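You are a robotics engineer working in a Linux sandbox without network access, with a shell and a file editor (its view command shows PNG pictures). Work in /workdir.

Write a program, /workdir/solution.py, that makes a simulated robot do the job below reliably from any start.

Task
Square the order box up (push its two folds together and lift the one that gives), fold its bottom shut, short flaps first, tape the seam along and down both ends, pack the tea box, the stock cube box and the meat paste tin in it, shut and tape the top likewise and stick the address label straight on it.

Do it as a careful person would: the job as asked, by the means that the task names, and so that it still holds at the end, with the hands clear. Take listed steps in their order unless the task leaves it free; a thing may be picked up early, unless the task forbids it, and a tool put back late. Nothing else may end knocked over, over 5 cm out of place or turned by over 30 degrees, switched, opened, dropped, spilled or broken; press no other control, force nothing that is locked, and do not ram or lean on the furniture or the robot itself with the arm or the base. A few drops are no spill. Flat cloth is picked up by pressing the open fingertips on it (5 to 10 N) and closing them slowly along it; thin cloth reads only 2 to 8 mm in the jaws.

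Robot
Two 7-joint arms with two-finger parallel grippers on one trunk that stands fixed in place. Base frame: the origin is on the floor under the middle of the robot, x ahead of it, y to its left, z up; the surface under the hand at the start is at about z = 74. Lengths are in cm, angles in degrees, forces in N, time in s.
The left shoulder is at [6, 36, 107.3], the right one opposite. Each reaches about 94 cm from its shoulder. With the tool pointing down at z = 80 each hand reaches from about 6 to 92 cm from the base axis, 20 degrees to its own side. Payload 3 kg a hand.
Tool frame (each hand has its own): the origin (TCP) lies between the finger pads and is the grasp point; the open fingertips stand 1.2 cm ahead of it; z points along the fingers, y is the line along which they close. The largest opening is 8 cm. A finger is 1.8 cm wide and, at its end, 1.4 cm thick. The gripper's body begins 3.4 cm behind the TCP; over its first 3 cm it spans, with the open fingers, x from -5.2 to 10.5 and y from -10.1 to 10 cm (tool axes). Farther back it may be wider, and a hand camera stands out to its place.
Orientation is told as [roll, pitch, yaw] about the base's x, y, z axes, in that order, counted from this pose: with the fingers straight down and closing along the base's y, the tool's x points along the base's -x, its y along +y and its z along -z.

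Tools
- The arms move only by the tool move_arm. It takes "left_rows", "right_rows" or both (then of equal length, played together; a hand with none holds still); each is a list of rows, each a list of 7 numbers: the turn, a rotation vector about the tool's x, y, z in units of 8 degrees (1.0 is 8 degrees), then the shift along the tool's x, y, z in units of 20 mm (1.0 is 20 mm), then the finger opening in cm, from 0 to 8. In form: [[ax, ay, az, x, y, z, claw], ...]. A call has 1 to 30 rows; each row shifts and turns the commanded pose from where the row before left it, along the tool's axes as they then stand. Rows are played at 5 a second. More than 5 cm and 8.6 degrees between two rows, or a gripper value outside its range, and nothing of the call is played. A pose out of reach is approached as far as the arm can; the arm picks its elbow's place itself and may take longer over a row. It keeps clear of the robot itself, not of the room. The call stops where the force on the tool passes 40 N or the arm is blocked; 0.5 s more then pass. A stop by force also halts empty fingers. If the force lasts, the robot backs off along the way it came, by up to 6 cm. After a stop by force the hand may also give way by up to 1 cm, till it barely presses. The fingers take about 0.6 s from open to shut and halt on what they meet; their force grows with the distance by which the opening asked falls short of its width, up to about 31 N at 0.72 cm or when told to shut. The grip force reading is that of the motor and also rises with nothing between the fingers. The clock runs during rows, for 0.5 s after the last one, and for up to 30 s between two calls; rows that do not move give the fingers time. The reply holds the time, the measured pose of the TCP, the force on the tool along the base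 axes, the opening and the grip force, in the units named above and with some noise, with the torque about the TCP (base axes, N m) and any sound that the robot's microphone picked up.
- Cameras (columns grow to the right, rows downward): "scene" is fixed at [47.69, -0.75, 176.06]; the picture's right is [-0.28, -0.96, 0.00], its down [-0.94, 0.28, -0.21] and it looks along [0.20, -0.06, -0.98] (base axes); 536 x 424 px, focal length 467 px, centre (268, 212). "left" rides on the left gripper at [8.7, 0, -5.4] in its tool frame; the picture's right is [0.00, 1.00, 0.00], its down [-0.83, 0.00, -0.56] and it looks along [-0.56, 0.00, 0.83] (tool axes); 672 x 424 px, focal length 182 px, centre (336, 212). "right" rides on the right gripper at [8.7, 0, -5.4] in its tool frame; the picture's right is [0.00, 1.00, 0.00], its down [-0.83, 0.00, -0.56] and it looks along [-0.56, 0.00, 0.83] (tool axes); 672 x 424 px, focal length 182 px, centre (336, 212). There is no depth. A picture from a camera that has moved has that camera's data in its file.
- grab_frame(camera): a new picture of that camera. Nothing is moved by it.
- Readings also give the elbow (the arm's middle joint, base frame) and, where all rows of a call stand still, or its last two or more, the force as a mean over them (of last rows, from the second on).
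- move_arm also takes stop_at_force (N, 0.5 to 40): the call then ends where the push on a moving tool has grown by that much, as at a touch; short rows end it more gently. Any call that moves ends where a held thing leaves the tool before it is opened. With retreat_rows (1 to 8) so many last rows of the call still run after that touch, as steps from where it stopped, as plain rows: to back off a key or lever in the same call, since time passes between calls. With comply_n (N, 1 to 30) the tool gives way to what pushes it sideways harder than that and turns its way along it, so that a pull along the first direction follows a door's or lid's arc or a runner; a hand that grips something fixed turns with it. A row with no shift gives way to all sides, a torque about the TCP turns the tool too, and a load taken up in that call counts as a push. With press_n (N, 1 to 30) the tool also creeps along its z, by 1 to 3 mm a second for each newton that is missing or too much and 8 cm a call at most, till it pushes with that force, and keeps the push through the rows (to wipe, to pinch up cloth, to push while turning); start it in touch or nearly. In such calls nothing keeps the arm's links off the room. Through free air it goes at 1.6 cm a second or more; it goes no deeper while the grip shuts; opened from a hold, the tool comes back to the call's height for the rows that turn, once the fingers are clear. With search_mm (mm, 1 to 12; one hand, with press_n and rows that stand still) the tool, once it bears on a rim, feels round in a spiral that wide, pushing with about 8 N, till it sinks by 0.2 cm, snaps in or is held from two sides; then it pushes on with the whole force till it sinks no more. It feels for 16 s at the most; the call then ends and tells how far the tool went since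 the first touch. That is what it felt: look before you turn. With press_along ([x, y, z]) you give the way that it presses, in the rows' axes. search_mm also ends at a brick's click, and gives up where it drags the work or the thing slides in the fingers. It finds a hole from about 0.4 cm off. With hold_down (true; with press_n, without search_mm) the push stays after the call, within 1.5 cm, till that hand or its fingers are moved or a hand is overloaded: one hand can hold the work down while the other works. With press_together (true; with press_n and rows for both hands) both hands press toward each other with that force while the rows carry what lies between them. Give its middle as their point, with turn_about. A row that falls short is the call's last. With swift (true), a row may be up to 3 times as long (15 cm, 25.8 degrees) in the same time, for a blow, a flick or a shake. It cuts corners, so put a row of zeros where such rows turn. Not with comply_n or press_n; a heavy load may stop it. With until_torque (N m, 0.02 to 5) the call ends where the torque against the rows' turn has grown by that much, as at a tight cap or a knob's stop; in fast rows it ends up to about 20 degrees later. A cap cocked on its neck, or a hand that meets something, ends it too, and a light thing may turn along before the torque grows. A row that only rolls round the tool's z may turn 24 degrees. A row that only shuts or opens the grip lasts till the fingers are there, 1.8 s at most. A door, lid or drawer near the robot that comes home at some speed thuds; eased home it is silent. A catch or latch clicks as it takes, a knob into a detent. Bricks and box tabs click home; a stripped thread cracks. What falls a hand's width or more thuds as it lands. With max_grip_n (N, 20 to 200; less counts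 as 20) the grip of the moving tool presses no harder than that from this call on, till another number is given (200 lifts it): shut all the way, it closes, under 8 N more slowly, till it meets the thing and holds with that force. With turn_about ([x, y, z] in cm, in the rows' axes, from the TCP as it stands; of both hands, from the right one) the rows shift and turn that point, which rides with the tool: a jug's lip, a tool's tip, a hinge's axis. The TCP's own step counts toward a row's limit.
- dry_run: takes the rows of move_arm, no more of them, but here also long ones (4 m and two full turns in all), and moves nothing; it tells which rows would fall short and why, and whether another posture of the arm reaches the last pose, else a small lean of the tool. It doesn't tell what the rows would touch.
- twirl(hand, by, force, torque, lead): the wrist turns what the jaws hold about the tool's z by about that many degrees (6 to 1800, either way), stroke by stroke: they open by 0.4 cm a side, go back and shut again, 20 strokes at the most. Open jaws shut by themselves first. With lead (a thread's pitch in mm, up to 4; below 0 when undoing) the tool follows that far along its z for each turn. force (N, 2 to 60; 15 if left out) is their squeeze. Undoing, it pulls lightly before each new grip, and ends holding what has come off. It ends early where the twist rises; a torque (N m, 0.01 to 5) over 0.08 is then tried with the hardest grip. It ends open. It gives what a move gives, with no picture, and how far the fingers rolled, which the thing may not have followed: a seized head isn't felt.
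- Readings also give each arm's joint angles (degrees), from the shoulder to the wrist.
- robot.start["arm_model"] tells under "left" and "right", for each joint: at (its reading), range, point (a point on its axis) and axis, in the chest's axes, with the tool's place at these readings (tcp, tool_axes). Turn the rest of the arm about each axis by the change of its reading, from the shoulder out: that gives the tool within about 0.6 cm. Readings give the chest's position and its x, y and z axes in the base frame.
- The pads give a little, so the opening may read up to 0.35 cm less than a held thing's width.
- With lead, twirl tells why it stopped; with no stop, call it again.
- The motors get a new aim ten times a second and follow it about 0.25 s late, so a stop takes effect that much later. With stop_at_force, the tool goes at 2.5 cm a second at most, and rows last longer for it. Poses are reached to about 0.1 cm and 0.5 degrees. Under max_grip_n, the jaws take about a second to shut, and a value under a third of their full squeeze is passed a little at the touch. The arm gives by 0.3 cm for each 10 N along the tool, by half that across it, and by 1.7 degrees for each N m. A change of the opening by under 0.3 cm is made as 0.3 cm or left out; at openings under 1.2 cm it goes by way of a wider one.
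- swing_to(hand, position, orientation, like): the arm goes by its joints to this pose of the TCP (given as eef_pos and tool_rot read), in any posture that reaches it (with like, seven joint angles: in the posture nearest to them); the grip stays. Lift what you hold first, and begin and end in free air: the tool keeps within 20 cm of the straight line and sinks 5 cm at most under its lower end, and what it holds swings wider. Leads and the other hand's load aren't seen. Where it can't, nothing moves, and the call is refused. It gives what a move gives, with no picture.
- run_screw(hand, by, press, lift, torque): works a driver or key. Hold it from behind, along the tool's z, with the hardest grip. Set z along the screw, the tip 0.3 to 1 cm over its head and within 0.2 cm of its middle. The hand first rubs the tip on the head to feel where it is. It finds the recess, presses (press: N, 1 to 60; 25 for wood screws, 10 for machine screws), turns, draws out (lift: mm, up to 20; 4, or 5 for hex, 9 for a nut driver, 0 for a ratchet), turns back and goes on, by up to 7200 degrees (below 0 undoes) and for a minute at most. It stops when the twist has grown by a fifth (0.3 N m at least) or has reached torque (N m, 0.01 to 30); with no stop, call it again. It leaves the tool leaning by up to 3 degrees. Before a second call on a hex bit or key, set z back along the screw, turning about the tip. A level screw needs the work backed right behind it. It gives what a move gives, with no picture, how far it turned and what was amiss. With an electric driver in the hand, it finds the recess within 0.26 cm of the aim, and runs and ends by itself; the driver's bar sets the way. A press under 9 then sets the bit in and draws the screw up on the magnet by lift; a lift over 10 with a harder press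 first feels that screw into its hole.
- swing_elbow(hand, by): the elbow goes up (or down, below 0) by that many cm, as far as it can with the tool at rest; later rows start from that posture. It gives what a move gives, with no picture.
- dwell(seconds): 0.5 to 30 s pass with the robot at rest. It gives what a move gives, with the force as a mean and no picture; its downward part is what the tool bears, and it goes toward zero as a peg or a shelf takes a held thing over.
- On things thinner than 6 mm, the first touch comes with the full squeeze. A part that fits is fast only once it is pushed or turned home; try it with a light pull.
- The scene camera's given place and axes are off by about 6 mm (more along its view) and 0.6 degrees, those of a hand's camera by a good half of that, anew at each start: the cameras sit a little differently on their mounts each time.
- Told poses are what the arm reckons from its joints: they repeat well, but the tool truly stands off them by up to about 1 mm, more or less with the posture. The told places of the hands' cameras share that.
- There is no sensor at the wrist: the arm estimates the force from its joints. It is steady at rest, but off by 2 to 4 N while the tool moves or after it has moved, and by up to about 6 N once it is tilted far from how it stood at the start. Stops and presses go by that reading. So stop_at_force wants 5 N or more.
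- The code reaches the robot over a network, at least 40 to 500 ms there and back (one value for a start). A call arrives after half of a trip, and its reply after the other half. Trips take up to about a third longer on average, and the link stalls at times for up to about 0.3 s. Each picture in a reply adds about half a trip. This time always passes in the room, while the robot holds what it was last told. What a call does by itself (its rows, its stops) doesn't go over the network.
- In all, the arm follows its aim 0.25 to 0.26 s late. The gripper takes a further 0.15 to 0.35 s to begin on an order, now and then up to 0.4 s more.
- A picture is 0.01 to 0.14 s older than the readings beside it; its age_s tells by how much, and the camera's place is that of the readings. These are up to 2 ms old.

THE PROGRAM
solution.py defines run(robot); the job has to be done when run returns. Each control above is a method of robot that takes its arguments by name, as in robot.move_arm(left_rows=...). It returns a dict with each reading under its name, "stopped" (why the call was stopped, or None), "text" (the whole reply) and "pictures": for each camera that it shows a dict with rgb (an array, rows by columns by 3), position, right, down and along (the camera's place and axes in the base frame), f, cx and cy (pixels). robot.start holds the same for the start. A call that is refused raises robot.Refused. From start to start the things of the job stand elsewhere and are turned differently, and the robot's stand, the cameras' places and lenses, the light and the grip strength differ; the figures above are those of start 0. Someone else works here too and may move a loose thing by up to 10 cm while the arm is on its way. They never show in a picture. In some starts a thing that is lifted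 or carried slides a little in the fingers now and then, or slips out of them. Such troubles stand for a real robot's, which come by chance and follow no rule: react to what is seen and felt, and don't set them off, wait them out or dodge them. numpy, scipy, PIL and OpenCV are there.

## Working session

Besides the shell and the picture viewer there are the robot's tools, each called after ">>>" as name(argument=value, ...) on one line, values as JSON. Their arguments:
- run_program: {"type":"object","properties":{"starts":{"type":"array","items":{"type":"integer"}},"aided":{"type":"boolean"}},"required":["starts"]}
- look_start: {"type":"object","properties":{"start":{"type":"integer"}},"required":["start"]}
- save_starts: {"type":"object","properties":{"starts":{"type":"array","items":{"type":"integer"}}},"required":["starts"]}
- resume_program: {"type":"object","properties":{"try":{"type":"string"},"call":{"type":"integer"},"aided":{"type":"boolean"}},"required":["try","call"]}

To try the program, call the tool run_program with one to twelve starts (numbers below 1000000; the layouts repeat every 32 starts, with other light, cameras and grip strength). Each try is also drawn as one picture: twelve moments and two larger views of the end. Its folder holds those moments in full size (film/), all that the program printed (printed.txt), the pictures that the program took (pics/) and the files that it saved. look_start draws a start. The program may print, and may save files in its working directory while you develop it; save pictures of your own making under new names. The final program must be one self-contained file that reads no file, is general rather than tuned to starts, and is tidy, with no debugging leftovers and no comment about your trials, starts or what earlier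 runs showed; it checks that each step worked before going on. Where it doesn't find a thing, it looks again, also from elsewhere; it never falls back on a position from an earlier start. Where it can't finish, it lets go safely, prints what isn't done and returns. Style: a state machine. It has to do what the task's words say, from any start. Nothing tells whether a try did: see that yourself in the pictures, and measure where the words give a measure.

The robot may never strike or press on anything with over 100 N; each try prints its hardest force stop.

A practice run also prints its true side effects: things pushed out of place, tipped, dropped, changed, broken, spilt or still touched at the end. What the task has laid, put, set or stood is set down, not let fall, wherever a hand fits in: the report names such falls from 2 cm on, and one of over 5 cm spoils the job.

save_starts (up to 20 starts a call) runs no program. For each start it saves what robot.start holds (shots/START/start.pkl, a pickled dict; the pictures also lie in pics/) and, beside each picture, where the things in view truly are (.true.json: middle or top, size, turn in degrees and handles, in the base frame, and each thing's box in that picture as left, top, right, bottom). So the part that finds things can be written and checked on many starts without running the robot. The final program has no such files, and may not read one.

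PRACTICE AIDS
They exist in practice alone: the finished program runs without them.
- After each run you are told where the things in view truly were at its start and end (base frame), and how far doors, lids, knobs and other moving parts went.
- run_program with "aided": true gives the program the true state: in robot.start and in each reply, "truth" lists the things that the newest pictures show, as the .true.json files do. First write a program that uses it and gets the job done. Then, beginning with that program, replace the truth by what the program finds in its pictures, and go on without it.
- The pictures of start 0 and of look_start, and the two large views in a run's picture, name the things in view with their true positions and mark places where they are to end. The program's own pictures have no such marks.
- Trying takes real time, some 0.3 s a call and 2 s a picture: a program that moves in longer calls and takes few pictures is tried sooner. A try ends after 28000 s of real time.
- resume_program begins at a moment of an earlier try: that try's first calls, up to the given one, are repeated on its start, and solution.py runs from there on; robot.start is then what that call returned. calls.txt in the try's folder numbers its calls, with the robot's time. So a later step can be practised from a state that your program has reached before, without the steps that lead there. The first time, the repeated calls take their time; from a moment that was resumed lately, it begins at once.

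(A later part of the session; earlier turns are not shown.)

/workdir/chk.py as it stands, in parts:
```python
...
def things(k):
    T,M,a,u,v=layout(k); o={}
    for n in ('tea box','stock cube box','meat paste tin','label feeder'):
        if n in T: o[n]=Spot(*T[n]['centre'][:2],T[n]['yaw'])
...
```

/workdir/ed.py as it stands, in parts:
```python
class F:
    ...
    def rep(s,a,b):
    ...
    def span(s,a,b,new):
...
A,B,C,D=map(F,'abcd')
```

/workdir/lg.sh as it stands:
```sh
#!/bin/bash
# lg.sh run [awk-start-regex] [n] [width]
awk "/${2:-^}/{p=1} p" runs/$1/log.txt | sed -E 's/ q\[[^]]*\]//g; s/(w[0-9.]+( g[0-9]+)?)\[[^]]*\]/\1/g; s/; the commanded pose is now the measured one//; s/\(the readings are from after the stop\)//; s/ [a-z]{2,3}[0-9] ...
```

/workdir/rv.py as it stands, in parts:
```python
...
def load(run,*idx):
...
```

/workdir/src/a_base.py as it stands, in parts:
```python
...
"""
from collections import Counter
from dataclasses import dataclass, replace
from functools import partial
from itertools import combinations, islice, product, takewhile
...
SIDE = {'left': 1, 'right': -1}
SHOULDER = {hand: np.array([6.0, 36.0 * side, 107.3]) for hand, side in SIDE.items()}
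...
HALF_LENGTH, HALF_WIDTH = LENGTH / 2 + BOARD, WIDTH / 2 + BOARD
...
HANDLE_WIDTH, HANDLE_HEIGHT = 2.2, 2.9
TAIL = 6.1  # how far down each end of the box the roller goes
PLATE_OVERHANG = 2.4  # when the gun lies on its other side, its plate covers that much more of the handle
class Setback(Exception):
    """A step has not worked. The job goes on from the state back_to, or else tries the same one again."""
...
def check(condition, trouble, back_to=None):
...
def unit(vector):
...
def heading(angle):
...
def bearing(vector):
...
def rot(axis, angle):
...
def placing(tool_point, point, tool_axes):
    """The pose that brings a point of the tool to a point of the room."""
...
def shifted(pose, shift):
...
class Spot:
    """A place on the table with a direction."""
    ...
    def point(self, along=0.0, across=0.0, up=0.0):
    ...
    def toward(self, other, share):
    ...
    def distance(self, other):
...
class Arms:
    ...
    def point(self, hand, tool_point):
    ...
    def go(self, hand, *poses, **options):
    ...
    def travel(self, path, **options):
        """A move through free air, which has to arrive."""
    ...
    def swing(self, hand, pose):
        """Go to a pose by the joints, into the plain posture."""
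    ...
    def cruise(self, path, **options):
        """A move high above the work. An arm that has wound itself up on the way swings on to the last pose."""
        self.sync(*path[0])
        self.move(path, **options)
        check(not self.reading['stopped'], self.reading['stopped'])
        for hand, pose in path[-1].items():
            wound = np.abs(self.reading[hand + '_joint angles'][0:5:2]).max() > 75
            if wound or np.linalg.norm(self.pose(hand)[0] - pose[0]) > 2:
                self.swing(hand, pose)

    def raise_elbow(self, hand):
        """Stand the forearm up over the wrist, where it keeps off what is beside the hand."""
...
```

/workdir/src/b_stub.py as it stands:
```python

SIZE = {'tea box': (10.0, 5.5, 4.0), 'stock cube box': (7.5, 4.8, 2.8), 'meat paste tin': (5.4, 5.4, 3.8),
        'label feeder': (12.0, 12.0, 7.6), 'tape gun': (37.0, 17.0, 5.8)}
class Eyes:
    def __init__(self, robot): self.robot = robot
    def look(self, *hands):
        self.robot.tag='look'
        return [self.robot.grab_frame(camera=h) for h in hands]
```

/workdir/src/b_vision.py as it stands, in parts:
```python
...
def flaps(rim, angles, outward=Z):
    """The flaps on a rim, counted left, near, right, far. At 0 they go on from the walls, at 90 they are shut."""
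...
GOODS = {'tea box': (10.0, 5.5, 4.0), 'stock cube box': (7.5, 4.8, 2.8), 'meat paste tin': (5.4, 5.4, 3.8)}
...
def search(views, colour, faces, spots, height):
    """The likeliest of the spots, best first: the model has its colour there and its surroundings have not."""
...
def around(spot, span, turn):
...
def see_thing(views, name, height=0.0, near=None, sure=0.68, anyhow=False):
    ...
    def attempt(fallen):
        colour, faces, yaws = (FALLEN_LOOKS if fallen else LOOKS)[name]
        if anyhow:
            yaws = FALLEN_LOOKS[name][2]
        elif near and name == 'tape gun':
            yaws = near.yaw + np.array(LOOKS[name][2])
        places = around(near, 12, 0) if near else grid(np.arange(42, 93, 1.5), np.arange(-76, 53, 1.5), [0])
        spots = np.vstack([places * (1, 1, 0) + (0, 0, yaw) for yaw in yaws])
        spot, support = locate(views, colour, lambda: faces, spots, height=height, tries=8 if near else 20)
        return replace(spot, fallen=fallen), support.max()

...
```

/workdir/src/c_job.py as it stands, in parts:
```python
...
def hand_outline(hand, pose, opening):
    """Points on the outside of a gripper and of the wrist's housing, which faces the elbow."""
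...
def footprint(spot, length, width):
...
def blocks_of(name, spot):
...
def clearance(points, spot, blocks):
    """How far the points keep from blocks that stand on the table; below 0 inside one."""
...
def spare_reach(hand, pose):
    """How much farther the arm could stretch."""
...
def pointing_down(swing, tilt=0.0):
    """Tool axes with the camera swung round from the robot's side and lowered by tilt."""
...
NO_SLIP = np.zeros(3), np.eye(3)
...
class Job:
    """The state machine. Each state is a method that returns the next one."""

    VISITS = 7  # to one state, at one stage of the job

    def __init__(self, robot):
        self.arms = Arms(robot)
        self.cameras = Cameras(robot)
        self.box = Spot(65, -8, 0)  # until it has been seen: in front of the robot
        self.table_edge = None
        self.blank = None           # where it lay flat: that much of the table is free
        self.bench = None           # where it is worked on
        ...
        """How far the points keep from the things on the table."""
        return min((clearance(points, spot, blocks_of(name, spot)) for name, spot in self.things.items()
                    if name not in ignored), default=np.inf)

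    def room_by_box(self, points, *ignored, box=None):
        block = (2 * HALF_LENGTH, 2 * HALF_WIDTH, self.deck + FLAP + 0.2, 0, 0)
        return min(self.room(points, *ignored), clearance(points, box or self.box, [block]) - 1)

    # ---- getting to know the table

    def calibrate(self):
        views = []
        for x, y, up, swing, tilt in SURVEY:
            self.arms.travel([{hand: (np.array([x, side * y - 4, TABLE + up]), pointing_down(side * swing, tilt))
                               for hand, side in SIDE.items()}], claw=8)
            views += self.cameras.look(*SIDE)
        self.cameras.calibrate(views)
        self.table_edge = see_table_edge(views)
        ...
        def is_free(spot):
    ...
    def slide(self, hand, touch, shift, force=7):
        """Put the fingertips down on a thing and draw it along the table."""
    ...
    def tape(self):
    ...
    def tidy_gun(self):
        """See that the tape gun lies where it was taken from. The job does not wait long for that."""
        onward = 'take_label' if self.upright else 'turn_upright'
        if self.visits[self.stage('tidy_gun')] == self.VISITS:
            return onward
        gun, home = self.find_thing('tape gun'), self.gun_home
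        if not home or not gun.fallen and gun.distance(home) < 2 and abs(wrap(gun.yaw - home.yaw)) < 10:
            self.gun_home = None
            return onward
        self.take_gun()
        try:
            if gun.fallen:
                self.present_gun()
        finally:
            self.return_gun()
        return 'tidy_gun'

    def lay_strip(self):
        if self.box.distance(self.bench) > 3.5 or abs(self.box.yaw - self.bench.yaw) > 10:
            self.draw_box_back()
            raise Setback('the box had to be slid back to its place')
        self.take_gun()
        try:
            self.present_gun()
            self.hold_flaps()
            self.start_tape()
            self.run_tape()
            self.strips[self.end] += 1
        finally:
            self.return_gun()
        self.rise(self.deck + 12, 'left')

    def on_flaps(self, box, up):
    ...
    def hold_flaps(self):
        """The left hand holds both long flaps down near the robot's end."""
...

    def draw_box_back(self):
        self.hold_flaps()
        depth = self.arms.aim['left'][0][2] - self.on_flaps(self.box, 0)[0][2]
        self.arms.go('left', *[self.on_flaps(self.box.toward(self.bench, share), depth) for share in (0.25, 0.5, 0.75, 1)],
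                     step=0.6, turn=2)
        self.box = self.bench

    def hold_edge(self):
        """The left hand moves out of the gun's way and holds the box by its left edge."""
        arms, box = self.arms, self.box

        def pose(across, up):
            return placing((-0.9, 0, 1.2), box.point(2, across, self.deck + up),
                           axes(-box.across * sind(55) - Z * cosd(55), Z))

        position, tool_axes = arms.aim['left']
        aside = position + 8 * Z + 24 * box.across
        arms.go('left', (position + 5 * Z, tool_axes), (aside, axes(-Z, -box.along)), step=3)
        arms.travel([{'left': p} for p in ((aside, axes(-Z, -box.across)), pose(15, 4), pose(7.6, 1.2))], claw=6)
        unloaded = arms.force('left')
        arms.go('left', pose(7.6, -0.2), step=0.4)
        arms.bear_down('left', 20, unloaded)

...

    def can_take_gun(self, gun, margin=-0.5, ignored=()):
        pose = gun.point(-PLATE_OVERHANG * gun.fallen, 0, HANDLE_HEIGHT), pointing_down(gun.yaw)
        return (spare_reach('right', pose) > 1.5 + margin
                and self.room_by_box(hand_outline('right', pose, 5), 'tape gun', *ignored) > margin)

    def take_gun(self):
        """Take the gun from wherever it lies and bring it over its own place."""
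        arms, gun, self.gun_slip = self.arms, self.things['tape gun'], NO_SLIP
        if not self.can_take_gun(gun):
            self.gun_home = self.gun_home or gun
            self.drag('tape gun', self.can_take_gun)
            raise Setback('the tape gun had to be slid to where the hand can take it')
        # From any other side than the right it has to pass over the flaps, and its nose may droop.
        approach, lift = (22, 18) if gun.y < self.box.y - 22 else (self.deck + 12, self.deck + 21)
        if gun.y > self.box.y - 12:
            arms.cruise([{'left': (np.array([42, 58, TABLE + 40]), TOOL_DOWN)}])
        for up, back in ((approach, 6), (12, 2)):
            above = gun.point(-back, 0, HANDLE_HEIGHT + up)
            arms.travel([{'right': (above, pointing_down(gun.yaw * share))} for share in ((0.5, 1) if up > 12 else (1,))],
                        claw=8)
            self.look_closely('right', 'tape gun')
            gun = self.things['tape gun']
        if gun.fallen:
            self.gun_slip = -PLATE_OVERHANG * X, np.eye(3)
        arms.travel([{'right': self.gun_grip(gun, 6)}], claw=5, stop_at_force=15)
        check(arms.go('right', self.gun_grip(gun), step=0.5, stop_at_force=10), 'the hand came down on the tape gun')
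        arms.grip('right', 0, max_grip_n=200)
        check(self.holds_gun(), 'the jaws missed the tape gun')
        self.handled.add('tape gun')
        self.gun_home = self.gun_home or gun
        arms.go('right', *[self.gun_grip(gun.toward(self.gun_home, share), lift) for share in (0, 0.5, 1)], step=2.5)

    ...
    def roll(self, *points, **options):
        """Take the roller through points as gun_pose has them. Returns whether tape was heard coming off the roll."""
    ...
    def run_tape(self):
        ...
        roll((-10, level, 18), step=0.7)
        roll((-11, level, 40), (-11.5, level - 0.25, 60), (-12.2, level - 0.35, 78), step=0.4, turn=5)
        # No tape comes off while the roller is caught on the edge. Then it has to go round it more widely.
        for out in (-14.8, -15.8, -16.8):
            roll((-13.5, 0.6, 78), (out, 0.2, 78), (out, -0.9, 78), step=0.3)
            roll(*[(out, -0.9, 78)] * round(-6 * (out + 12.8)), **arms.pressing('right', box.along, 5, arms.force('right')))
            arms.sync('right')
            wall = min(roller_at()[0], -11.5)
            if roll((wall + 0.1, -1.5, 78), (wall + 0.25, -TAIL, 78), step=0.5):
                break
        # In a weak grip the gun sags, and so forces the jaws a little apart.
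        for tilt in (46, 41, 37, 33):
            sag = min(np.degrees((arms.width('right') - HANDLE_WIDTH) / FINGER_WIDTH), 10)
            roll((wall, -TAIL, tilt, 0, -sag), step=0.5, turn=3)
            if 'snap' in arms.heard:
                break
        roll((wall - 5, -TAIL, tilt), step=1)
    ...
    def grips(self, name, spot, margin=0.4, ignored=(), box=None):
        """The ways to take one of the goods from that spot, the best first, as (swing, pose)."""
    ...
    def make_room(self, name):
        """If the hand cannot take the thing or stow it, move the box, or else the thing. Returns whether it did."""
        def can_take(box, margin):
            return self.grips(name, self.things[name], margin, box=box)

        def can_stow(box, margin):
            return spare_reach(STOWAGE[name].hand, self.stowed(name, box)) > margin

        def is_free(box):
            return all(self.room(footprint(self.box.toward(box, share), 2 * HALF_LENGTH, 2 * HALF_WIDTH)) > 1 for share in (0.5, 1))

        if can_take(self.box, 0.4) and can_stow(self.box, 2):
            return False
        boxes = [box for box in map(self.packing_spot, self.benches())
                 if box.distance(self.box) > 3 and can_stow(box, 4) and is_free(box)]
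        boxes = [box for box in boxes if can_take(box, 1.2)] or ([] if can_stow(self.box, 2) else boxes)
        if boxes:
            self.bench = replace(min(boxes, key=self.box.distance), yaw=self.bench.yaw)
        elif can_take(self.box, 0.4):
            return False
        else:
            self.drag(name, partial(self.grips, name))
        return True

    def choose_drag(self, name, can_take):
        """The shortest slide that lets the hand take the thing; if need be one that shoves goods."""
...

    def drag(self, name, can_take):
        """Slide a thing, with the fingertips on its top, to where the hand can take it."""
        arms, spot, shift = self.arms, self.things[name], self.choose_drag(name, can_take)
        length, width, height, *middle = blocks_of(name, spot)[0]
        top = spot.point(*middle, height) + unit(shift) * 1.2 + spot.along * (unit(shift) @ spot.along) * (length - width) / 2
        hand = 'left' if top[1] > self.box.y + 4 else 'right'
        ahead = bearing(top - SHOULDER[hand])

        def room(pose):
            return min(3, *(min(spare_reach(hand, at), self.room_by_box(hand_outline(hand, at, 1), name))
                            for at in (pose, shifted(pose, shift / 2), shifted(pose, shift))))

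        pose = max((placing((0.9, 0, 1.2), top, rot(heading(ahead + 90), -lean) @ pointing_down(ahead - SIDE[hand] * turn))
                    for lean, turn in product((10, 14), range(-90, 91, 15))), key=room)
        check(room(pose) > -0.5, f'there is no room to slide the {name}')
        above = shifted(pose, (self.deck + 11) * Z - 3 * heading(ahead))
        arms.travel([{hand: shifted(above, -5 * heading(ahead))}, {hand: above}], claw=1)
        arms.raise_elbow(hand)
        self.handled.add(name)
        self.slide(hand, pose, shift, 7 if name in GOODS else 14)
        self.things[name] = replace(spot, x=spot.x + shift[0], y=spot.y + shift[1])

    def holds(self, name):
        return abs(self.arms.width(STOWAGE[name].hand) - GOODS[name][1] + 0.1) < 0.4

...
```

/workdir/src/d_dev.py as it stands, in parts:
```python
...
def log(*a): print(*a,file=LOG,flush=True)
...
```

View /workdir/v/a.png

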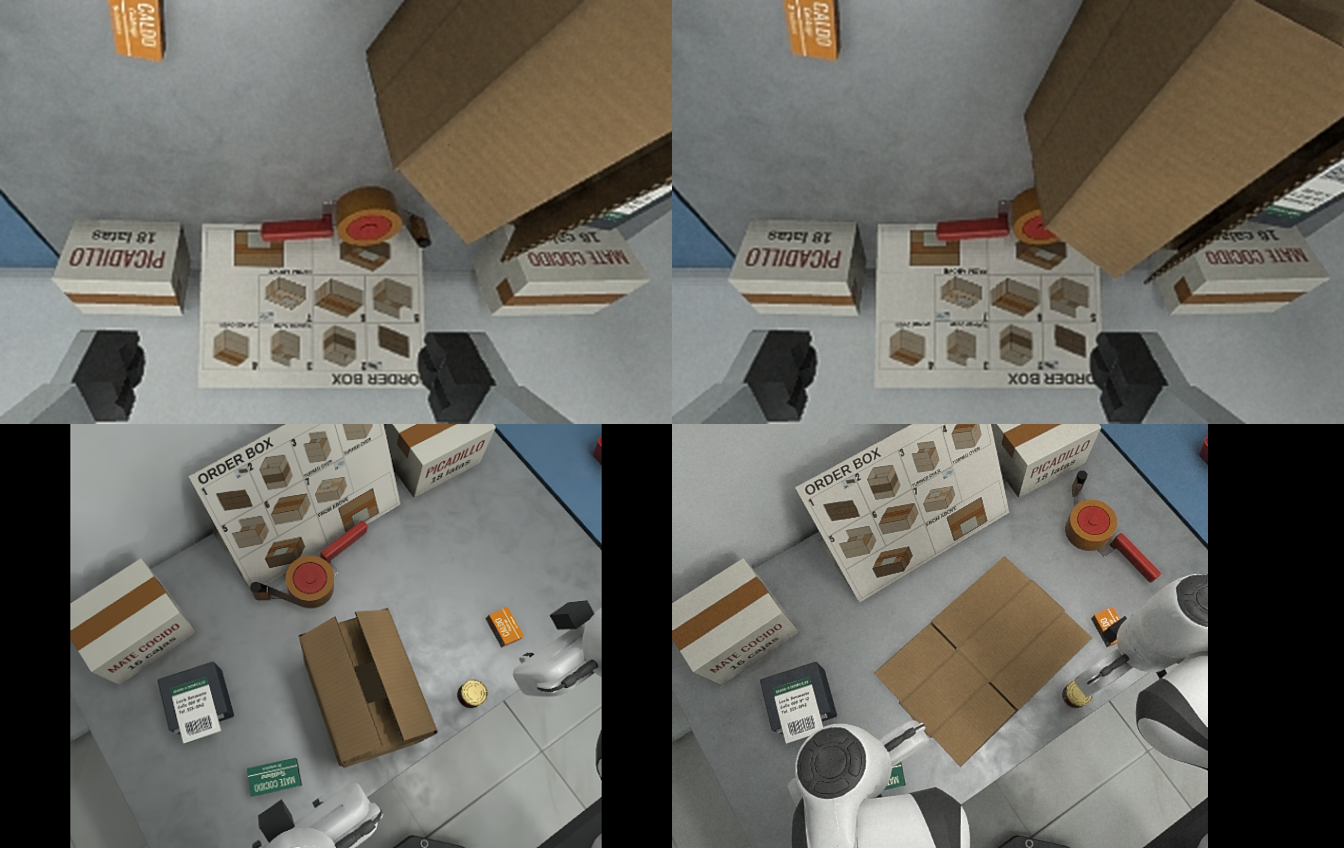

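```bash
cd /workdir; cat > far.py <<'E'
from rv import *
def unplain(x):
    if isinstance(x,tuple) and len(x) in(4,5) and isinstance(x[0],str) and x[0]=='Spot': return Spot(*x[1:])
    if isinstance(x,dict): return {k:unplain(v) for k,v in x.items()}
    return x
def job_at(run,call):
    B=unplain(pickle.load(open(f'runs/{run}/state_{call}.pkl','rb')))
    j=Job.__new__(Job); j.__dict__.update(B['job']); return j
if __name__=='__main__':
    j=job_at('097_start116',156); print(j.things,j.box,j.table_edge)
    name='tape gun'; spot=j.things[name]; shift=j.choose_drag(name,j.can_take_gun); print(shift)
    length, width, height, *middle = blocks_of(name, spot)[0]
    top = spot.point(*middle, height) + unit(shift) * 1.2
    hand='right'; ahead=bearing(top-SHOULDER[hand])
    def room(pose,o): return (min(spare_reach(hand,at) for at in (pose,shifted(pose,shift))), [round(j.room_by_box(hand_outline(hand, at, o), name),1) for at in (pose, shifted(pose, shift / 2), shifted(pose, shift))])
    for lean in (25,32):
      for d in range(0,91,15):
        for cam in (1,-1):
            a=ahead+d
            R=rot(heading(a+90),-lean)@pointing_down(a+cam*90)
            far=np.sign(R[:,1]@heading(a))
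            p=placing((0,far*3.5,1.2),top,R)
            r=room(p,7); print(lean,d,cam,round(r[0],1),r[1])
E
python far.py; grep -h "CAL" runs/09[17]*/log.txt | awk '{print $2}' | sort -n | tr '\n' ' '
```

```text
{'tea box': Spot(x=np.float64(58.1916814755727), y=np.float64(12.942461739725681), yaw=np.float64(68.90269883170225), fallen=False), 'stock cube box': Spot(x=np.float64(57.5857350646202), y=np.float64(-46.6723448027534), yaw=np.float64(170.09026387703784), fallen=False), 'meat paste tin': Spot(x=np.float64(49.59073261917311), y=np.float64(-31.051577008296977), yaw=np.float64(0.03380818554427697), fallen=False), 'tape gun': Spot(x=np.float64(93.42801600185412), y=np.float64(-22.112200457652367), yaw=np.float64(97.41305641977013), fallen=False), 'label feeder': Spot(x=np.float64(80.4852616188765), y=np.float64(18.27589993456368), yaw=np.float64(-13.556964101022432), fallen=False)} Spot(x=np.float64(62.053036642366976), y=np.float64(-10.780265541268832), yaw=np.float64(-14.555416393082055), fallen=False) 44.75
[-12. -14.   0.]
25 0 1 4.3 [np.float64(-9.2), np.float64(-5.3), np.float64(1.6)]
25 0 -1 4.3 [np.float64(-9.2), np.float64(-5.3), np.float64(-1.8)]
25 15 1 3.9 [np.float64(-9.3), np.float64(-4.7), np.float64(1.9)]
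25 15 -1 3.9 [np.float64(-9.3), np.float64(-4.7), np.float64(0.7)]
25 30 1 2.8 [np.float64(-6.6), np.float64(-3.9), np.float64(3.0)]
25 30 -1 2.8 [np.float64(-6.6), np.float64(-3.9), np.float64(3.0)]
25 45 1 1.0 [np.float64(-3.7), np.float64(-2.7), np.float64(4.4)]
25 45 -1 1.0 [np.float64(-3.7), np.float64(-2.7), np.float64(4.4)]
25 60 1 -1.4 [np.float64(-0.8), np.float64(-1.5), np.float64(4.7)]
25 60 -1 -1.4 [np.float64(-0.8), np.float64(-1.5), np.float64(4.7)]
25 75 1 -4.3 [np.float64(2.5), np.float64(-0.1), np.float64(4.2)]
25 75 -1 -4.3 [np.float64(2.5), np.float64(-0.1), np.float64(4.2)]
25 90 1 -7.4 [np.float64(5.4), np.float64(2.3), np.float64(4.2)]
25 90 -1 -7.4 [np.float64(5.4), np.float64(2.3), np.float64(4.2)]
32 0 1 5.3 [np.float64(-9.0), np.float64(-5.0), np.float64(0.6)]
32 0 -1 5.3 [np.float64(-9.0), np.float64(-5.0), np.float64(-1.6)]
32 15 1 4.9 [np.float64(-9.1), np.float64(-5.5), np.float64(0.8)]
32 15 -1 4.9 [np.float64(-9.1), np.float64(-5.5), np.float64(0.8)]
32 30 1 3.8 [np.float64(-6.2), np.float64(-4.1), np.float64(3.1)]
32 30 -1 3.8 [np.float64(-6.2), np.float64(-4.1), np.float64(3.1)]
32 45 1 1.8 [np.float64(-2.7), np.float64(-2.2), np.float64(5.3)]
32 45 -1 1.8 [np.float64(-2.7), np.float64(-2.2), np.float64(5.3)]
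32 60 1 -1.0 [np.float64(0.1), np.float64(-0.3), np.float64(5.1)]
32 60 -1 -1.0 [np.float64(0.1), np.float64(-0.3), np.float64(5.1)]
32 75 1 -4.3 [np.float64(3.8), np.float64(2.1), np.float64(4.9)]
32 75 -1 -4.3 [np.float64(3.8), np.float64(2.1), np.float64(4.9)]
32 90 1 -8.0 [np.float64(7.2), np.float64(4.7), np.float64(5.1)]
32 90 -1 -8.0 [np.float64(7.2), np.float64(4.7), np.float64(5.1)]
44.5 44.5 44.5 44.5 44.75 44.75 44.75 44.75 44.75 44.75 44.75 44.75 49.5 49.5 49.5 49.5 49.5 49.75 49.75 49.75 54.5 54.5 54.5 54.5 
```

```bash
cd /workdir; cat > drops.py <<'E'
import re,glob,sys
seen=set()
for d in sorted(glob.glob('runs/*_start*')):
    if int(d[5:8])<int(sys.argv[1]): continue
    try: L=open(d+'/log.txt').read().split('\n')
    except: continue
    for i,l in enumerate(L):
        if 'left the tool' in l and re.match(r'\d+ t',l):
            m=re.match(r'(\d+) t(\d+) ([lr])\[(.*?)\]',l)
            nx=next((x for x in L[i:] if x.startswith('   THING') or x.startswith('   LABEL')),'')
            n=re.search(r'p\d+ (.*?) (\[.*?\]|None).*?(\(\[.*\))?$',nx)
            k=(d[9:],m[4])
            if k in seen: continue
            seen.add(k); print(d[5:],m[1],m[3],m[4],'->',n and (n[1],n[2],n[3]))
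E
python drops.py 67
```

```text
067_start1 242 l 71.3,11.4,25.6 -> ('tea box', '[72.3,14.3,3.1]', '([72.1, 14.3, 76.0], -177.0, 0)')
067_start3 192 r 68.7,-34.9,25.2 -> ('stock cube box', '[67.3,-36.6,2.2]', '([67.5, -36.6, 75.4], 3.0, 0)')
067_start7 112 r 70.5,-59.5,18.3 -> ('tape gun', 'None', '([69.9, -63.4, 76.7], 52.0, 176)')
075_start42 319 r 64.1,-52.0,14.3 -> ('tape gun', '[61.4,-51.0,20.3]', '([63.9, -48.5, 76.9], 20.0, 0)')
075_start46 144 r 67.0,-50.9,12.3 -> ('stock cube box', '[79.7,-21.9,17.8]', '([80.0, -21.9, 75.4], 24.0, 0)')
075_start46 353 r 67.1,-50.8,11.5 -> ('[78.4,35.0,-7.5]', '[1.0,0.97]', '([78.6, 35.0, 81.5], -98.0, 0)')
075_start55 156 r 65.0,-65.9,16.4 -> ('stock cube box', '[73.1,-45.9,97.8]', '([73.0, -46.0, 75.4], -81.0, 0)')
075_start63 296 r 63.7,-47.4,18.2 -> ('tape gun', '[62.8,-56.5,34.4]', '([64.5, -53.2, 76.9], 35.0, 0)')
085_start50 197 r 72.5,-26.5,25.7 -> ('stock cube box', '[71.1,-28.2,-5.2]', '([71.1, -28.0, 75.4], -6.0, 0)')
085_start53 391 r 63.1,-41.2,25.9 -> ('[74.5,32.9,-0.2]', '[1.0,1.0]', '([74.5, 33.0, 81.5], -90.0, 0)')
085_start59 303 r 74.2,-58.8,10.3 -> ('tape gun', '[74.4,-59.0,13.8]', '([76.9, -56.4, 76.9], 14.0, 0)')
088_start33 206 r 76.1,-22.9,25.4 -> ('stock cube box', '[76.9,-25.7,103.6]', '([77.3, -25.7, 75.4], -74.0, 0)')
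088_start33 370 r 68.6,-40.3,24.9 -> ('tape gun', 'None', '([64.4, -39.9, 76.9], -67.0, 0)')
088_start45 118 r 69.0,-42.5,17.1 -> ('tape gun', '[66.7,-44.7,42.7,1.0]', '([69.9, -44.8, 76.7], 47.0, 176)')
088_start62 219 r 50.6,-36.5,11.2 -> ('meat paste tin', '[50.2,-38.9,-0.0]', '([50.3, -39.0, 75.9], -93.0, 0)')
088_start62 259 l 52.7,31.0,25.1 -> ('tea box', '[53.7,33.1,24.2]', '([53.7, 33.0, 76.0], 24.0, 0)')
088_start63 302 r 83.9,-27.5,11.4 -> ('meat paste tin', '[84.4,-27.0,0.0]', '([84.7, -27.0, 75.9], 82.0, 0)')
091_start64 224 r 58.6,-39.6,21.1 -> ('meat paste tin', '[59.4,-38.0,-0.0]', '([59.4, -38.1, 75.9], 176.0, 0)')
091_start64 386 r 63.8,-47.3,25.5 -> ('tape gun', 'None', '([76.9, -22.5, 76.7], 21.0, 176)')
091_start70 244 l 57.6,22.9,25.9 -> ('tea box', 'None', '([56.8, 26.3, 76.0], -43.0, 0)')
091_start78 242 r 67.9,-23.7,11.3 -> ('meat paste tin', '[68.4,-23.9,-0.0]', '([68.5, -23.9, 75.9], -114.0, 0)')
091_start79 122 r 73.8,-47.5,21.0 -> ('tape gun', '[61.7,-59.0,-21.9]', '([65.3, -58.8, 76.9], -22.0, 0)')
091_start85 120 r 69.0,-47.4,20.6 -> ('tape gun', '[63.8,-52.3,75.2,1.0]', '([66.4, -50.7, 76.7], 78.0, 176)')
091_start85 148 l 69.1,29.3,45.7 -> ('tape gun', 'None', '([51.4, 22.0, 76.7], 35.0, 174)')
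097_start105 113 r 67.6,-41.8,12.2 -> ('tape gun', '[66.4,-43.4,-2.2]', '([69.7, -41.7, 76.9], -2.0, 0)')
097_start116 117 r 81.0,-16.7,34.1 -> ('tape gun', 'None', '([91.1, -19.3, 76.9], 97.0, 0)')
097_start122 264 l 60.9,5.1,25.8 -> ('tea box', 'None', '([60.1, 8.5, 76.0], 162.0, 0)')
097_start122 384 r 63.9,-47.7,12.8 -> ('tape gun', '[62.7,-49.2,5.9]', '([65.7, -47.1, 76.9], 6.0, 0)')
```

```bash
cd /workdir; cat ed.py; for f in a_base b_vision c_job; do cp src/$f.py v/${f}_097.py; done
python - <<'E'
from ed import *
B.rep("np.arange(42, 93, 1.5), np.arange(-76, 53, 1.5)","np.arange(42, 103, 1.5), np.arange(-76, 53, 1.5)")
A.rep('''            wound = np.abs(self.reading[hand + '_joint angles'][0:5:2]).max() > 75
            if wound or np.linalg.norm(self.pose(hand)[0] - pose[0]) > 2:
                self.swing(hand, pose)
''','''            if np.linalg.norm(self.pose(hand)[0] - pose[0]) > 2:
                self.swing(hand, pose)
            elif np.abs(self.reading[hand + '_joint angles'][0:5:2]).max() > 75:
                with suppress(self.robot.Refused):
                    self.swing(hand, pose)
''')
A.rep("from collections import Counter\n","from collections import Counter\nfrom contextlib import suppress\n")
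C.rep("roll((wall + 0.1, -1.5, 78), (wall + 0.25, -TAIL, 78), step=0.5)","roll((wall + 0.15, -1.5, 78), (wall + 0.33, -TAIL, 78), step=0.5)")
C.rep("VISITS = 7 ","VISITS = 10 ")
C.rep('''        if self.box.distance(self.bench) > 3.5 or abs(self.box.yaw - self.bench.yaw) > 10:
            self.draw_box_back()
            raise Setback('the box had to be slid back to its place')
        self.take_gun()
''','''        self.take_gun()
''')
C.span('''    def draw_box_back(self):''','''    def hold_edge(self):''','''    def draw_box(self, goal):
        """Slide the box with the fingertips on its long flaps."""
        self.hold_flaps()
        depth = self.arms.aim['left'][0][2] - self.on_flaps(self.box, 0)[0][2]
        self.arms.go('left', *[self.on_flaps(self.box.toward(goal, share), depth) for share in (0.25, 0.5, 0.75, 1)],
                     step=0.6, turn=2)
        self.box = goal

''')
C.span('''    def can_take_gun(self''','''        # From any other side''','''    def can_take_gun(self, gun, margin=-0.5, ignored=()):
        pose = gun.point(-PLATE_OVERHANG * gun.fallen, 0, HANDLE_HEIGHT), pointing_down(gun.yaw)
        return (spare_reach('right', pose) > 1.5 + margin
                and self.room_by_box(hand_outline('right', pose, 5), 'tape gun', *ignored, box=self.bench) > margin)

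    def free_gun(self):
        """Slide the gun to where the hand can take it. If the box is in the way of that, slide the box aside."""
        shift = self.choose_drag('tape gun', self.can_take_gun)
        if self.touch('tape gun', shift, self.box):
            self.drag('tape gun', shift)
            return
        places = [Spot(x, y, yaw) for x, y, yaw in around(self.bench, 15, 20)[::2]
                  if self.table_edge + 8 <= x <= self.bench.x]
        for box in sorted(places, key=lambda box: box.distance(self.box) + abs(box.yaw - self.box.yaw) / 5):
            if self.box_can_go(box) and self.touch('tape gun', shift, box, margin=1.5):
                self.draw_box(box)
                return
        raise Setback('there is no room to slide the tape gun')

    def take_gun(self):
        """With the box on its bench, take the gun from wherever it lies and bring it over its own place."""
        arms, gun, self.gun_slip = self.arms, self.things['tape gun'], NO_SLIP
        if not self.can_take_gun(gun):
            self.gun_home = self.gun_home or gun
            self.free_gun()
            raise Setback('the tape gun did not lie where the hand could take it')
        if self.box.distance(self.bench) > 3.5 or abs(self.box.yaw - self.bench.yaw) > 10:
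            self.draw_box(self.bench)
            raise Setback('the box had to be slid back to its place')
''')
C.rep('''        def is_free(box):
            return all(self.room(footprint(self.box.toward(box, share), 2 * HALF_LENGTH, 2 * HALF_WIDTH)) > 1 for share in (0.5, 1))

''','')
C.rep("can_stow(box, 4) and is_free(box)]","can_stow(box, 4) and self.box_can_go(box)]")
C.rep("self.drag(name, partial(self.grips, name))","self.drag(name, self.choose_drag(name, partial(self.grips, name)))")
C.rep('''    # ---- getting to know the table
''','''    def box_can_go(self, goal):
        return all(self.room(footprint(self.box.toward(goal, share), 2 * HALF_LENGTH, 2 * HALF_WIDTH)) > 1
                   for share in (0.5, 1))

    # ---- getting to know the table
''')
C.span('''    def drag(self, name, can_take):''','''    def holds(self, name):''','''    def touch(self, name, shift, box, margin=-0.5):
        """How to put the fingertips on top of a thing for that slide, as (hand, opening, pose), or None."""
        spot = self.things[name]
        (length, width, height, *middle), *other_blocks = blocks_of(name, spot)
        top = spot.point(*middle, height) + unit(shift) * 1.2 + spot.along * (unit(shift) @ spot.along) * (length - width) / 2
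        hand = 'left' if top[1] > box.y + 4 else 'right'
        ahead = bearing(top - SHOULDER[hand])

        def leaning(tip, toward, lean, swing):
            return placing(tip, top, rot(heading(toward + 90), -lean) @ pointing_down(toward + swing))

        def room(opening, pose):
            return min(3, *(min(spare_reach(hand, at), self.room_by_box(hand_outline(hand, at, opening), name, box=box))
                            for at in (pose, shifted(pose, shift / 2), shifted(pose, shift))))

        ways = [(1, leaning((0.9, 0, 1.2), ahead, lean, -SIDE[hand] * turn))
                for lean, turn in product((10, 14), range(-90, 91, 15))]
        # Leaning farther, only the edge of a pad grips. The other finger then hangs beside the roll of tape.
        if other_blocks and max(room(*way) for way in ways) < margin:
            poses = [shifted(leaning((0, -4 * side, 1.2), ahead + turn, 30, 90 * side), -1.5 * heading(ahead + turn))
                     for side, turn in product((SIDE[hand], -SIDE[hand]), (0, -15, 15, -30, 30))]
            ways = [(8, pose) for pose in poses if clearance(hand_outline(hand, pose, 8)[:, :] * 1, spot, other_blocks) > -0.5]
        best = max(ways, key=lambda way: room(*way), default=None)
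        return (hand, *best) if best and room(*best) > margin else None

    def drag(self, name, shift):
        """Slide a thing with the fingertips on its top."""
        arms, spot, touch = self.arms, self.things[name], self.touch(name, shift, self.box)
        check(touch, f'there is no room to slide the {name}')
        hand, opening, pose = touch
        back = unit((SHOULDER[hand] - pose[0]) * (1, 1, 0))
        above = shifted(pose, (self.deck + 11) * Z + 3 * back)
        arms.travel([{hand: shifted(above, 5 * back)}, {hand: above}], claw=opening)
        arms.raise_elbow(hand)
        self.handled.add(name)
        self.slide(hand, pose, shift, 7 if name in GOODS else 14)
        self.things[name] = replace(spot, x=spot.x + shift[0], y=spot.y + shift[1])

''')
C.rep("hand_outline(hand, pose, 8)[:, :] * 1","hand_outline(hand, pose, 8)")
E
cat > t.py <<'E'
from far import *
import time
j=job_at('097_start116',156); name='tape gun'
shift=j.choose_drag(name,j.can_take_gun); print(shift, j.touch(name,shift,j.box))
j.draw_box=lambda b: (print(b,j.touch(name,shift,b,1.5)))
t=time.time(); j.free_gun(); print(time.time()-t)
for s in (1,-1): print(s,(pointing_down(90*s))[:,1], pointing_down(90*s)[:,0])
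E
python t.py
```

```text
class F:
    def __init__(s,n): s.p='/workdir/src/'+{'a':'a_base','b':'b_vision','c':'c_job','d':'d_dev'}[n]+'.py'; s.s=open(s.p).read()
    def rep(s,a,b):
        assert s.s.count(a)==1,(s.s.count(a),a); s.s=s.s.replace(a,b); open(s.p,'w').write(s.s)
    def span(s,a,b,new):
        assert s.s.count(a)==1,(s.s.count(a),a); i=s.s.index(a); j=s.s.index(b,i); s.s=s.s[:i]+new+s.s[j:]; open(s.p,'w').write(s.s)
A,B,C,D=map(F,'abcd')
[-12. -14.   0.] None
Spot(x=np.float64(53.0), y=np.float64(-4.530365879231315), yaw=np.float64(-12.0), fallen=False) ('right', 8, (array([ 85.02265858, -20.33751374,  78.63923048]), array([[-6.84418744e-01,  6.31409722e-01,  3.64544573e-01],
       [ 7.29089146e-01,  5.92724019e-01,  3.42209372e-01],
       [ 4.89182285e-17,  5.00000000e-01, -8.66025404e-01]])))
12.510767459869385
1 [-1.00000000e+00  2.22044605e-16  0.00000000e+00] [-2.22044605e-16 -1.00000000e+00  0.00000000e+00]
-1 [1.00000000e+00 2.22044605e-16 0.00000000e+00] [-2.22044605e-16  1.00000000e+00  0.00000000e+00]
```

```bash
cd /workdir; python - <<'E'
from ed import *
C.rep("if self.table_edge + 8 <= x <= self.bench.x]","if min(self.table_edge + 11, self.bench.x) <= x <= self.bench.x]")
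C.rep('''[Spot(x, y, yaw) for x, y, yaw in around(self.bench, 15, 20)[::2]
                  if min(self.table_edge + 11, self.bench.x) <= x <= self.bench.x]''','''[Spot(self.bench.x - back, self.bench.y + aside, self.bench.yaw + turn)
                  for back, aside, turn in product((0, 3, 6), range(-15, 16, 3), (-20, 0, 20))
                  if not back or self.bench.x - back > self.table_edge + 11]''')
E
python t.py; python mk.py -r 097_start116 147 --go --see -j --stop turn_upright
```

```text
[-12. -14.   0.] None
Spot(x=np.float64(62.0), y=np.float64(-1.530365879231315), yaw=8, fallen=False) ('right', 8, (array([ 85.02265858, -20.33751374,  78.63923048]), array([[-6.84418744e-01,  6.31409722e-01,  3.64544573e-01],
       [ 7.29089146e-01,  5.92724019e-01,  3.42209372e-01],
       [ 4.89182285e-17,  5.00000000e-01, -8.66025404e-01]])))
4.496009349822998
1 [-1.00000000e+00  2.22044605e-16  0.00000000e+00] [-2.22044605e-16 -1.00000000e+00  0.00000000e+00]
-1 [1.00000000e+00 2.22044605e-16 0.00000000e+00] [-2.22044605e-16  1.00000000e+00  0.00000000e+00]
/workdir/runs/097_start116 147
```

>>> resume_program(try="097_start116", call=147, aided=true)

```text
start 116: the program ran to its end; ended at 498 s after 128 calls; force stops 1, the hardest at 40 N; side effects: none; picture: runs/098_start116/film.png
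truly, at the start (base frame, cm): order box middle [66.1, -11.3, 74.2], turned -80.0 degrees; tea box middle [58.2, 12.9, 76.0], turned 69.0 degrees; order box inside top [61.7, -12.1, 82.8], turned -80.0 degrees; stock cube box middle [57.3, -46.6, 75.4], turned -10.0 degrees; meat paste tin middle [49.5, -31.1, 75.9], turned 5.0 degrees; address label middle [77.5, 19.0, 81.5], turned -105.0 degrees; order box back bottom flap middle [59.7, -29.6, 75.2], turned to 0.0 degrees (shut 90.0, open 0.0); order box back wall middle [69.0, -28.1, 75.2], turned to 178.0 degrees (shut 90.0, open 0.0); label feeder middle [80.1, 18.3, 77.7], turned -105.0 degrees; order box front bottom flap middle [56.8, -12.9, 74.2], turned to 0.0 degrees (shut 90.0, open 0.0); order box left wall middle [65.5, -7.9, 74.9], turned to 2.0 degrees (shut 90.0, open 0.0); order box left bottom flap middle [56.6, -9.4, 74.9], turned to 0.0 degrees (shut 90.0, open 0.0); order box left top flap middle [74.4, -6.3, 74.9], turned to 0.0 degrees (shut 90.0, open 0.0); order box back top flap middle [78.2, -26.5, 75.2], turned to 0.0 degrees (shut 90.0, open 0.0); order box front top flap middle [75.3, -9.7, 74.2], turned to 0.0 degrees (shut 90.0, open 0.0); red tape gun middle [75.5, -59.1, 76.9], turned 4.0 degrees
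truly, at the end (base frame, cm): order box middle [61.1, -19.2, 87.6], turned -6.0 degrees; tea box middle [58.2, 12.9, 76.0], turned 69.0 degrees; order box inside top [62.0, -10.6, 92.1], turned -6.0 degrees; stock cube box middle [57.3, -46.6, 75.4], turned -10.0 degrees; meat paste tin middle [49.5, -31.1, 75.9], turned 5.0 degrees; address label middle [77.5, 19.0, 81.5], turned -105.0 degrees; order box front bottom flap middle [61.6, -14.9, 92.7], turned to 90.3 degrees (shut 90.0, open 0.0); order box back bottom flap middle [63.1, -6.3, 92.7], turned to 90.4 degrees (shut 90.0, open 0.0); order box left bottom flap middle [54.5, -10.0, 92.1], turned to 93.2 degrees (shut 90.0, open 0.0); order box back wall middle [63.5, -2.0, 87.6], turned to 92.3 degrees (shut 90.0, open 0.0); order box left wall middle [50.2, -9.4, 87.6], turned to 87.7 degrees (shut 90.0, open 0.0); order box right bottom flap middle [70.2, -11.3, 91.8], turned to 96.3 degrees (shut 90.0, open 0.0); order box front top flap middle [61.2, -18.9, 78.3], turned to 4.3 degrees (shut 90.0, open 0.0); order box back top flap middle [63.5, -2.4, 78.3], turned to 4.5 degrees (shut 90.0, open 0.0); order box left top flap middle [50.3, -9.4, 78.6], turned to 1.3 degrees (shut 90.0, open 0.0); order box right wall middle [74.4, -11.8, 87.6], turned to 87.7 degrees (shut 90.0, open 0.0)
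truly, parts that move: order box back bottom flap turns from 90 (shut) to 0 (open) degrees: 0 at the start, 0 to 90.5 on the way, 90.4 at the end; order box back wall turns from 90 (shut) to 0 (open) degrees: 178 at the start, 47.9 to 178 on the way, 92.3 at the end; order box front bottom flap turns from 90 (shut) to 0 (open) degrees: 0 at the start, -0.2 to 90.5 on the way, 90.3 at the end; order box left wall turns from 90 (shut) to 0 (open) degrees: 2 at the start, 2 to 132.1 on the way, 87.7 at the end; order box left bottom flap turns from 90 (shut) to 0 (open) degrees: 0 at the start, 0 to 160 on the way, 93.2 at the end; order box left top flap turns from 90 (shut) to 0 (open) degrees: 0 at the start, 0 to 2.2 on the way, 1.3 at the end; order box back top flap turns from 90 (shut) to 0 (open) degrees: 0 at the start, -2.7 to 17.2 on the way, 4.5 at the end; order box front top flap turns from 90 (shut) to 0 (open) degrees: 0 at the start, -3.6 to 17.5 on the way, 4.3 at the end
tape: the tape gun did not lie where the hand could take it
tape: the tape gun did not lie where the hand could take it
tape: the box had to be slid back to its place
tape: stopped in row 2 (right hand): the force on the tool passed its limit at 40 N (the readings are from after the stop); the commanded pose is now the measured one
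```

```bash
cd /workdir; ./lg.sh 098_start116 "^==" 200 170 | grep -v "things\|^$" | awk 'NR<=95' | grep -v "^[0-9]* t[0-9]* l\[5[34].*20\.[0-9]\]"
```

```text
== tape call 147 t257
148 t258 l[48.9,11.4,39.0] F[2,-1,0] w7.99 r[49.1,-32.5,39.0] F[0,2,-1] w7.96  
   THING p0 tape gun [93.3,-22.1,97.4] [0.0,0.86][0.0,0.77] err[0.2,-0.2,0.4] ([91.1, -19.3, 76.9], 97.0, 0)
151 t261 l[49.0,11.6,39.0] F[1,-1,0] w7.99 r[48.9,-32.6,39.0] F[1,2,-1] w7.96  
   BOX p2 long flaps ajar -> long flaps ajar[62.1,-10.8,-14.6] [0.8,0.7][0.46,0.52][0.7,0.53] err[0.3,0.1,-0.4] ([59.4, -19.1, 87.6], -14.0, 90)
154 t270 l[53.9,-8.7,30.2] F[1,1,-1] w7.99  
SETBACK the tape gun did not lie where the hand could take it
163 t283 r[48.9,-32.6,39.0] F[0,1,-1] w7.96 L[3,-4,19]  
164 t284 l[53.9,-3.0,32.8] F[1,1,-1] w7.99 r[49.0,-32.6,39.0] F[0,1,-2] w7.96  
== tape call 164 t284
165 t287 l[49.0,20.5,39.0] F[1,1,-1] w7.99 r[49.0,-23.5,39.1] F[0,1,-2] w7.96  
   THING p4 tape gun [93.5,-22.2,97.6] [0.26,0.99][0.26,0.76] err[0.2,-0.3,0.6] ([91.1, -19.3, 76.9], 97.0, 0)
168 t289 l[49.0,20.4,39.0] F[0,1,0] w7.99 r[49.0,-23.6,39.0] F[1,0,-2] w7.96  
   BOX p6 long flaps ajar -> long flaps ajar[62.2,-1.5,9.9] [0.6,0.93][0.33,0.67][0.45,0.84] err[-2.4,6.8,33.1] ([62.9, -10.2, 87.6], 9.0, 90)
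171 t297 r[82.1,-20.9,34.6] F[1,1,-1] w7.96  
172 swing right [-6, 30, 19, 85, 11, 42, -132]
173 t301 r[85.0,-20.5,6.7] F[2,0,-1] w7.96  
174 t303 r[85.0,-20.5,4.5] F[1,1,2] w7.99  
175 t310 r[73.4,-32.3,4.3] F[6,5,13] w7.99  
176 t313 r[73.8,-32.1,31.0] F[2,0,0] w7.96  
SETBACK the tape gun did not lie where the hand could take it
177 t314 l[49.0,20.5,39.0] F[0,1,1] w7.99  
178 t316 r[73.8,-32.1,31.1] F[2,0,0] w7.96  
179 t317 l[49.0,20.4,39.0] F[0,1,1] w7.99 r[73.8,-32.2,33.7] F[2,0,-1] w7.96  
== tape call 179 t317
180 t321 l[49.0,20.4,39.0] F[0,1,0] w7.99 r[48.9,-23.4,39.1] F[2,1,-2] w7.96  
   THING p8 tape gun [83.3,-33.7,98.9] [0.54,0.93][0.6,0.85] err[0.0,-0.3,0.9] ([80.8, -30.8, 76.9], 98.0, 0)
183 t323 l[49.0,20.5,39.0] F[0,1,0] w7.99 r[49.0,-23.5,39.0] F[2,0,-1] w7.96  
   BOX p10 long flaps ajar -> long flaps ajar[62.2,-1.4,9.8] [0.53,0.96][0.34,0.66][0.44,0.87] err[-2.4,6.9,33.0] ([62.9, -10.2, 87.6], 9.0, 90)
186 t328 l[54.0,-2.7,30.3] F[0,0,-1] w7.99  
SETBACK the box had to be slid back to its place
195 t341 r[49.0,-23.4,39.0] F[0,1,-3] w7.96 L[1,6,16]  
196 t343 l[54.1,-8.2,32.7] F[4,2,-6] w7.99 r[49.0,-23.5,39.2] F[-4,0,4] w7.96  
== tape call 196 t343
197 t344 l[53.9,-6.6,33.0] F[0,0,-1] w7.99 r[49.0,-23.7,39.3] F[1,0,-1] w7.96 stopped in row 2 (right hand): the force on the tool passed its limit at 40 N  
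SETBACK stopped in row 2 (right hand): the force on the tool passed its limit at 40 N 
198 t346 l[53.8,-6.8,32.8] F[0,0,-1] w7.99  
199 t347 r[48.9,-23.7,39.3] F[1,0,-1] w7.96  
200 t348 l[53.9,-6.7,33.8] F[3,1,-5] w7.99 r[48.9,-23.7,39.5] F[-2,0,2] w7.96  
== tape call 200 t348
201 t350 l[49.0,11.4,38.9] F[0,2,0] w7.99 r[49.0,-32.6,38.9] F[1,2,0] w7.96  
   THING p12 tape gun [83.2,-33.6,98.8] [0.35,0.99][0.32,0.71] err[0.1,-0.3,0.8] ([80.8, -30.8, 76.9], 98.0, 0)
204 t352 l[49.0,11.4,39.0] F[0,2,-1] w7.99 r[49.0,-32.5,39.0] F[1,2,0] w7.96  
   BOX p14 long flaps ajar -> long flaps ajar[62.3,-9.6,-9.0] [0.66,0.59][0.57,0.32][0.55,0.4] err[0.2,1.2,5.3] ([60.4, -18.1, 87.6], -8.0, 90)
207 t359 r[84.2,-39.5,25.0] F[1,1,1] w7.96  
   THING p16 tape gun [83.0,-33.4,98.3] [0.94] err[0.3,-0.1,0.3] ([80.8, -30.8, 76.9], 98.0, 0)
209 t360 r[83.3,-35.4,15.0] F[0,2,0] w7.96  
   THING p17 tape gun [83.0,-33.6,98.1] [0.88] err[0.1,-0.0,0.1] ([80.8, -30.8, 76.9], 98.0, 0)
211 t364 r[83.0,-33.7,8.9] F[0,2,0] w4.96  
212 t367 r[82.9,-33.7,2.9] F[-1,2,-1] w4.96  
213 t369 r[82.9,-33.7,2.9] F[-2,1,1] w2.21 g25  
214 t373 r[72.4,-61.1,20.9] F[0,1,-5] w2.21 g25  
215 t378 r[62.0,-37.9,28.9] F[4,-1,-6] w2.21 g25  
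216 t381 r[79.6,-27.6,34.0] F[4,-1,-7] w2.21 g25  
217 t383 r[81.8,-12.7,34.2] F[1,1,-6] w2.21 g26  
218 t385 l[56.9,-4.8,48.0] F[-2,1,-1] w7.99  
   SLIP p18 ('[-0.1,0.0,-0.0]', np.float64(0.1)) [0.76] true [-0.0,0.0,-0.1] -0.1
220 t387 l[54.0,-8.4,30.2] F[0,2,-1] w7.99  
226 t396 r[78.1,-12.1,30.6] F[3,-1,-7] w2.21 g25 L[-1,1,20]  
227 t400 r[75.8,-11.9,32.9] F[7,-1,-6] w2.38 g25 L[-1,1,20]  heard: rip
228 t403 r[75.7,-11.8,36.4] F[4,-1,-5] w2.24 g25 L[-1,1,20]  heard: rip
229 t406 r[73.6,-11.5,38.7] F[2,0,-6] w2.21 g25 L[-1,1,20]  
230 t407 r[73.5,-11.4,38.5] F[2,0,-6] w2.21 g25 L[-1,1,20]  
231 t408 r[73.6,-11.5,38.2] F[2,0,-6] w2.21 g24 L[-1,1,20]  
232 t409 r[73.5,-11.5,38.0] F[2,0,-6] w2.21 g25 L[-1,1,20]  
233 t410 r[73.5,-11.4,37.9] F[2,1,-1] w2.21 g25 L[-1,0,20]  heard: rip
234 t411 r[73.5,-11.4,37.9] F[2,1,4] w2.21 g25 L[0,1,20]  
235 t413 r[68.1,-10.6,37.8] F[2,1,3] w2.21 g25 L[-1,1,20]  heard: rip
236 t416 l[57.8,15.4,27.2] F[1,0,-2] w7.99  
237 t421 l[65.6,-1.8,21.4] F[0,2,1] w5.98  
238 t423 l[65.6,-1.9,20.3] F[0,1,6] w5.98  
239 t424 l[65.7,-1.9,20.3] F[0,1,12] w5.98  
240 t424 l[65.6,-2.0,20.3] F[0,1,16] w5.98  
241 t425 l[65.7,-1.9,20.3] F[0,1,19] w5.98  
```

```bash
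cd /workdir; ./lg.sh 098_start116 "^241 " 40 150 | grep "TAPE\|heard\|==\|BOX"; for r in "091_start64 238" "091_start76 235"; do set -- $r; ./lg.sh $1 "^$2 " 7 220; done
```

```text
243 t432 r[50.2,-7.8,37.8] F[3,0,1] w2.21 g25 L[0,2,20]  heard: rip, rip, rip, rip, rip
244 t435 r[34.0,-5.4,26.6] F[3,1,-2] w2.21 g25 L[0,2,18]  heard: rip
247 t445 r[32.7,-4.9,19.7] F[-1,1,-6] w2.21 g25 L[0,2,15]  heard: rip, rip
250 t450 r[40.8,-6.2,28.6] F[2,-1,-7] w2.21 g25 L[0,2,14]  heard: snap
== inspect_tape call 259 t475
   BOX p21 shut -> shut[62.7,-10.4,-4.8] [0.49,0.77][0.36,0.73] err[0.4,0.2,0.8] ([61.1, -19.2, 87.6], -6.0, 90)
   TAPE p23 True
== tidy_gun call 272 t495
== turn_upright call 275 t497
235 swing left [-39, -10, 68, 135, 14, 39, 81]
236 t442 l[51.9,10.4,7.1] F[0,0,-1] w0.98  
237 t444 l[52.0,10.3,5.6] F[-1,0,0] w0.98 TOUCH 
238 t445 l[50.2,10.3,5.5] F[3,1,7] w0.94  
239 t446 l[50.2,10.4,5.6] F[-1,-1,0] w0.98 stopped in row 1 (left hand): the force on the tool passed its limit at 40 N  
== pack call 239 t446
240 t448 l[49.0,9.2,39.0] F[0,1,-2] w7.96 r[49.0,-34.6,39.0] F[1,-1,-1] w7.96  
```

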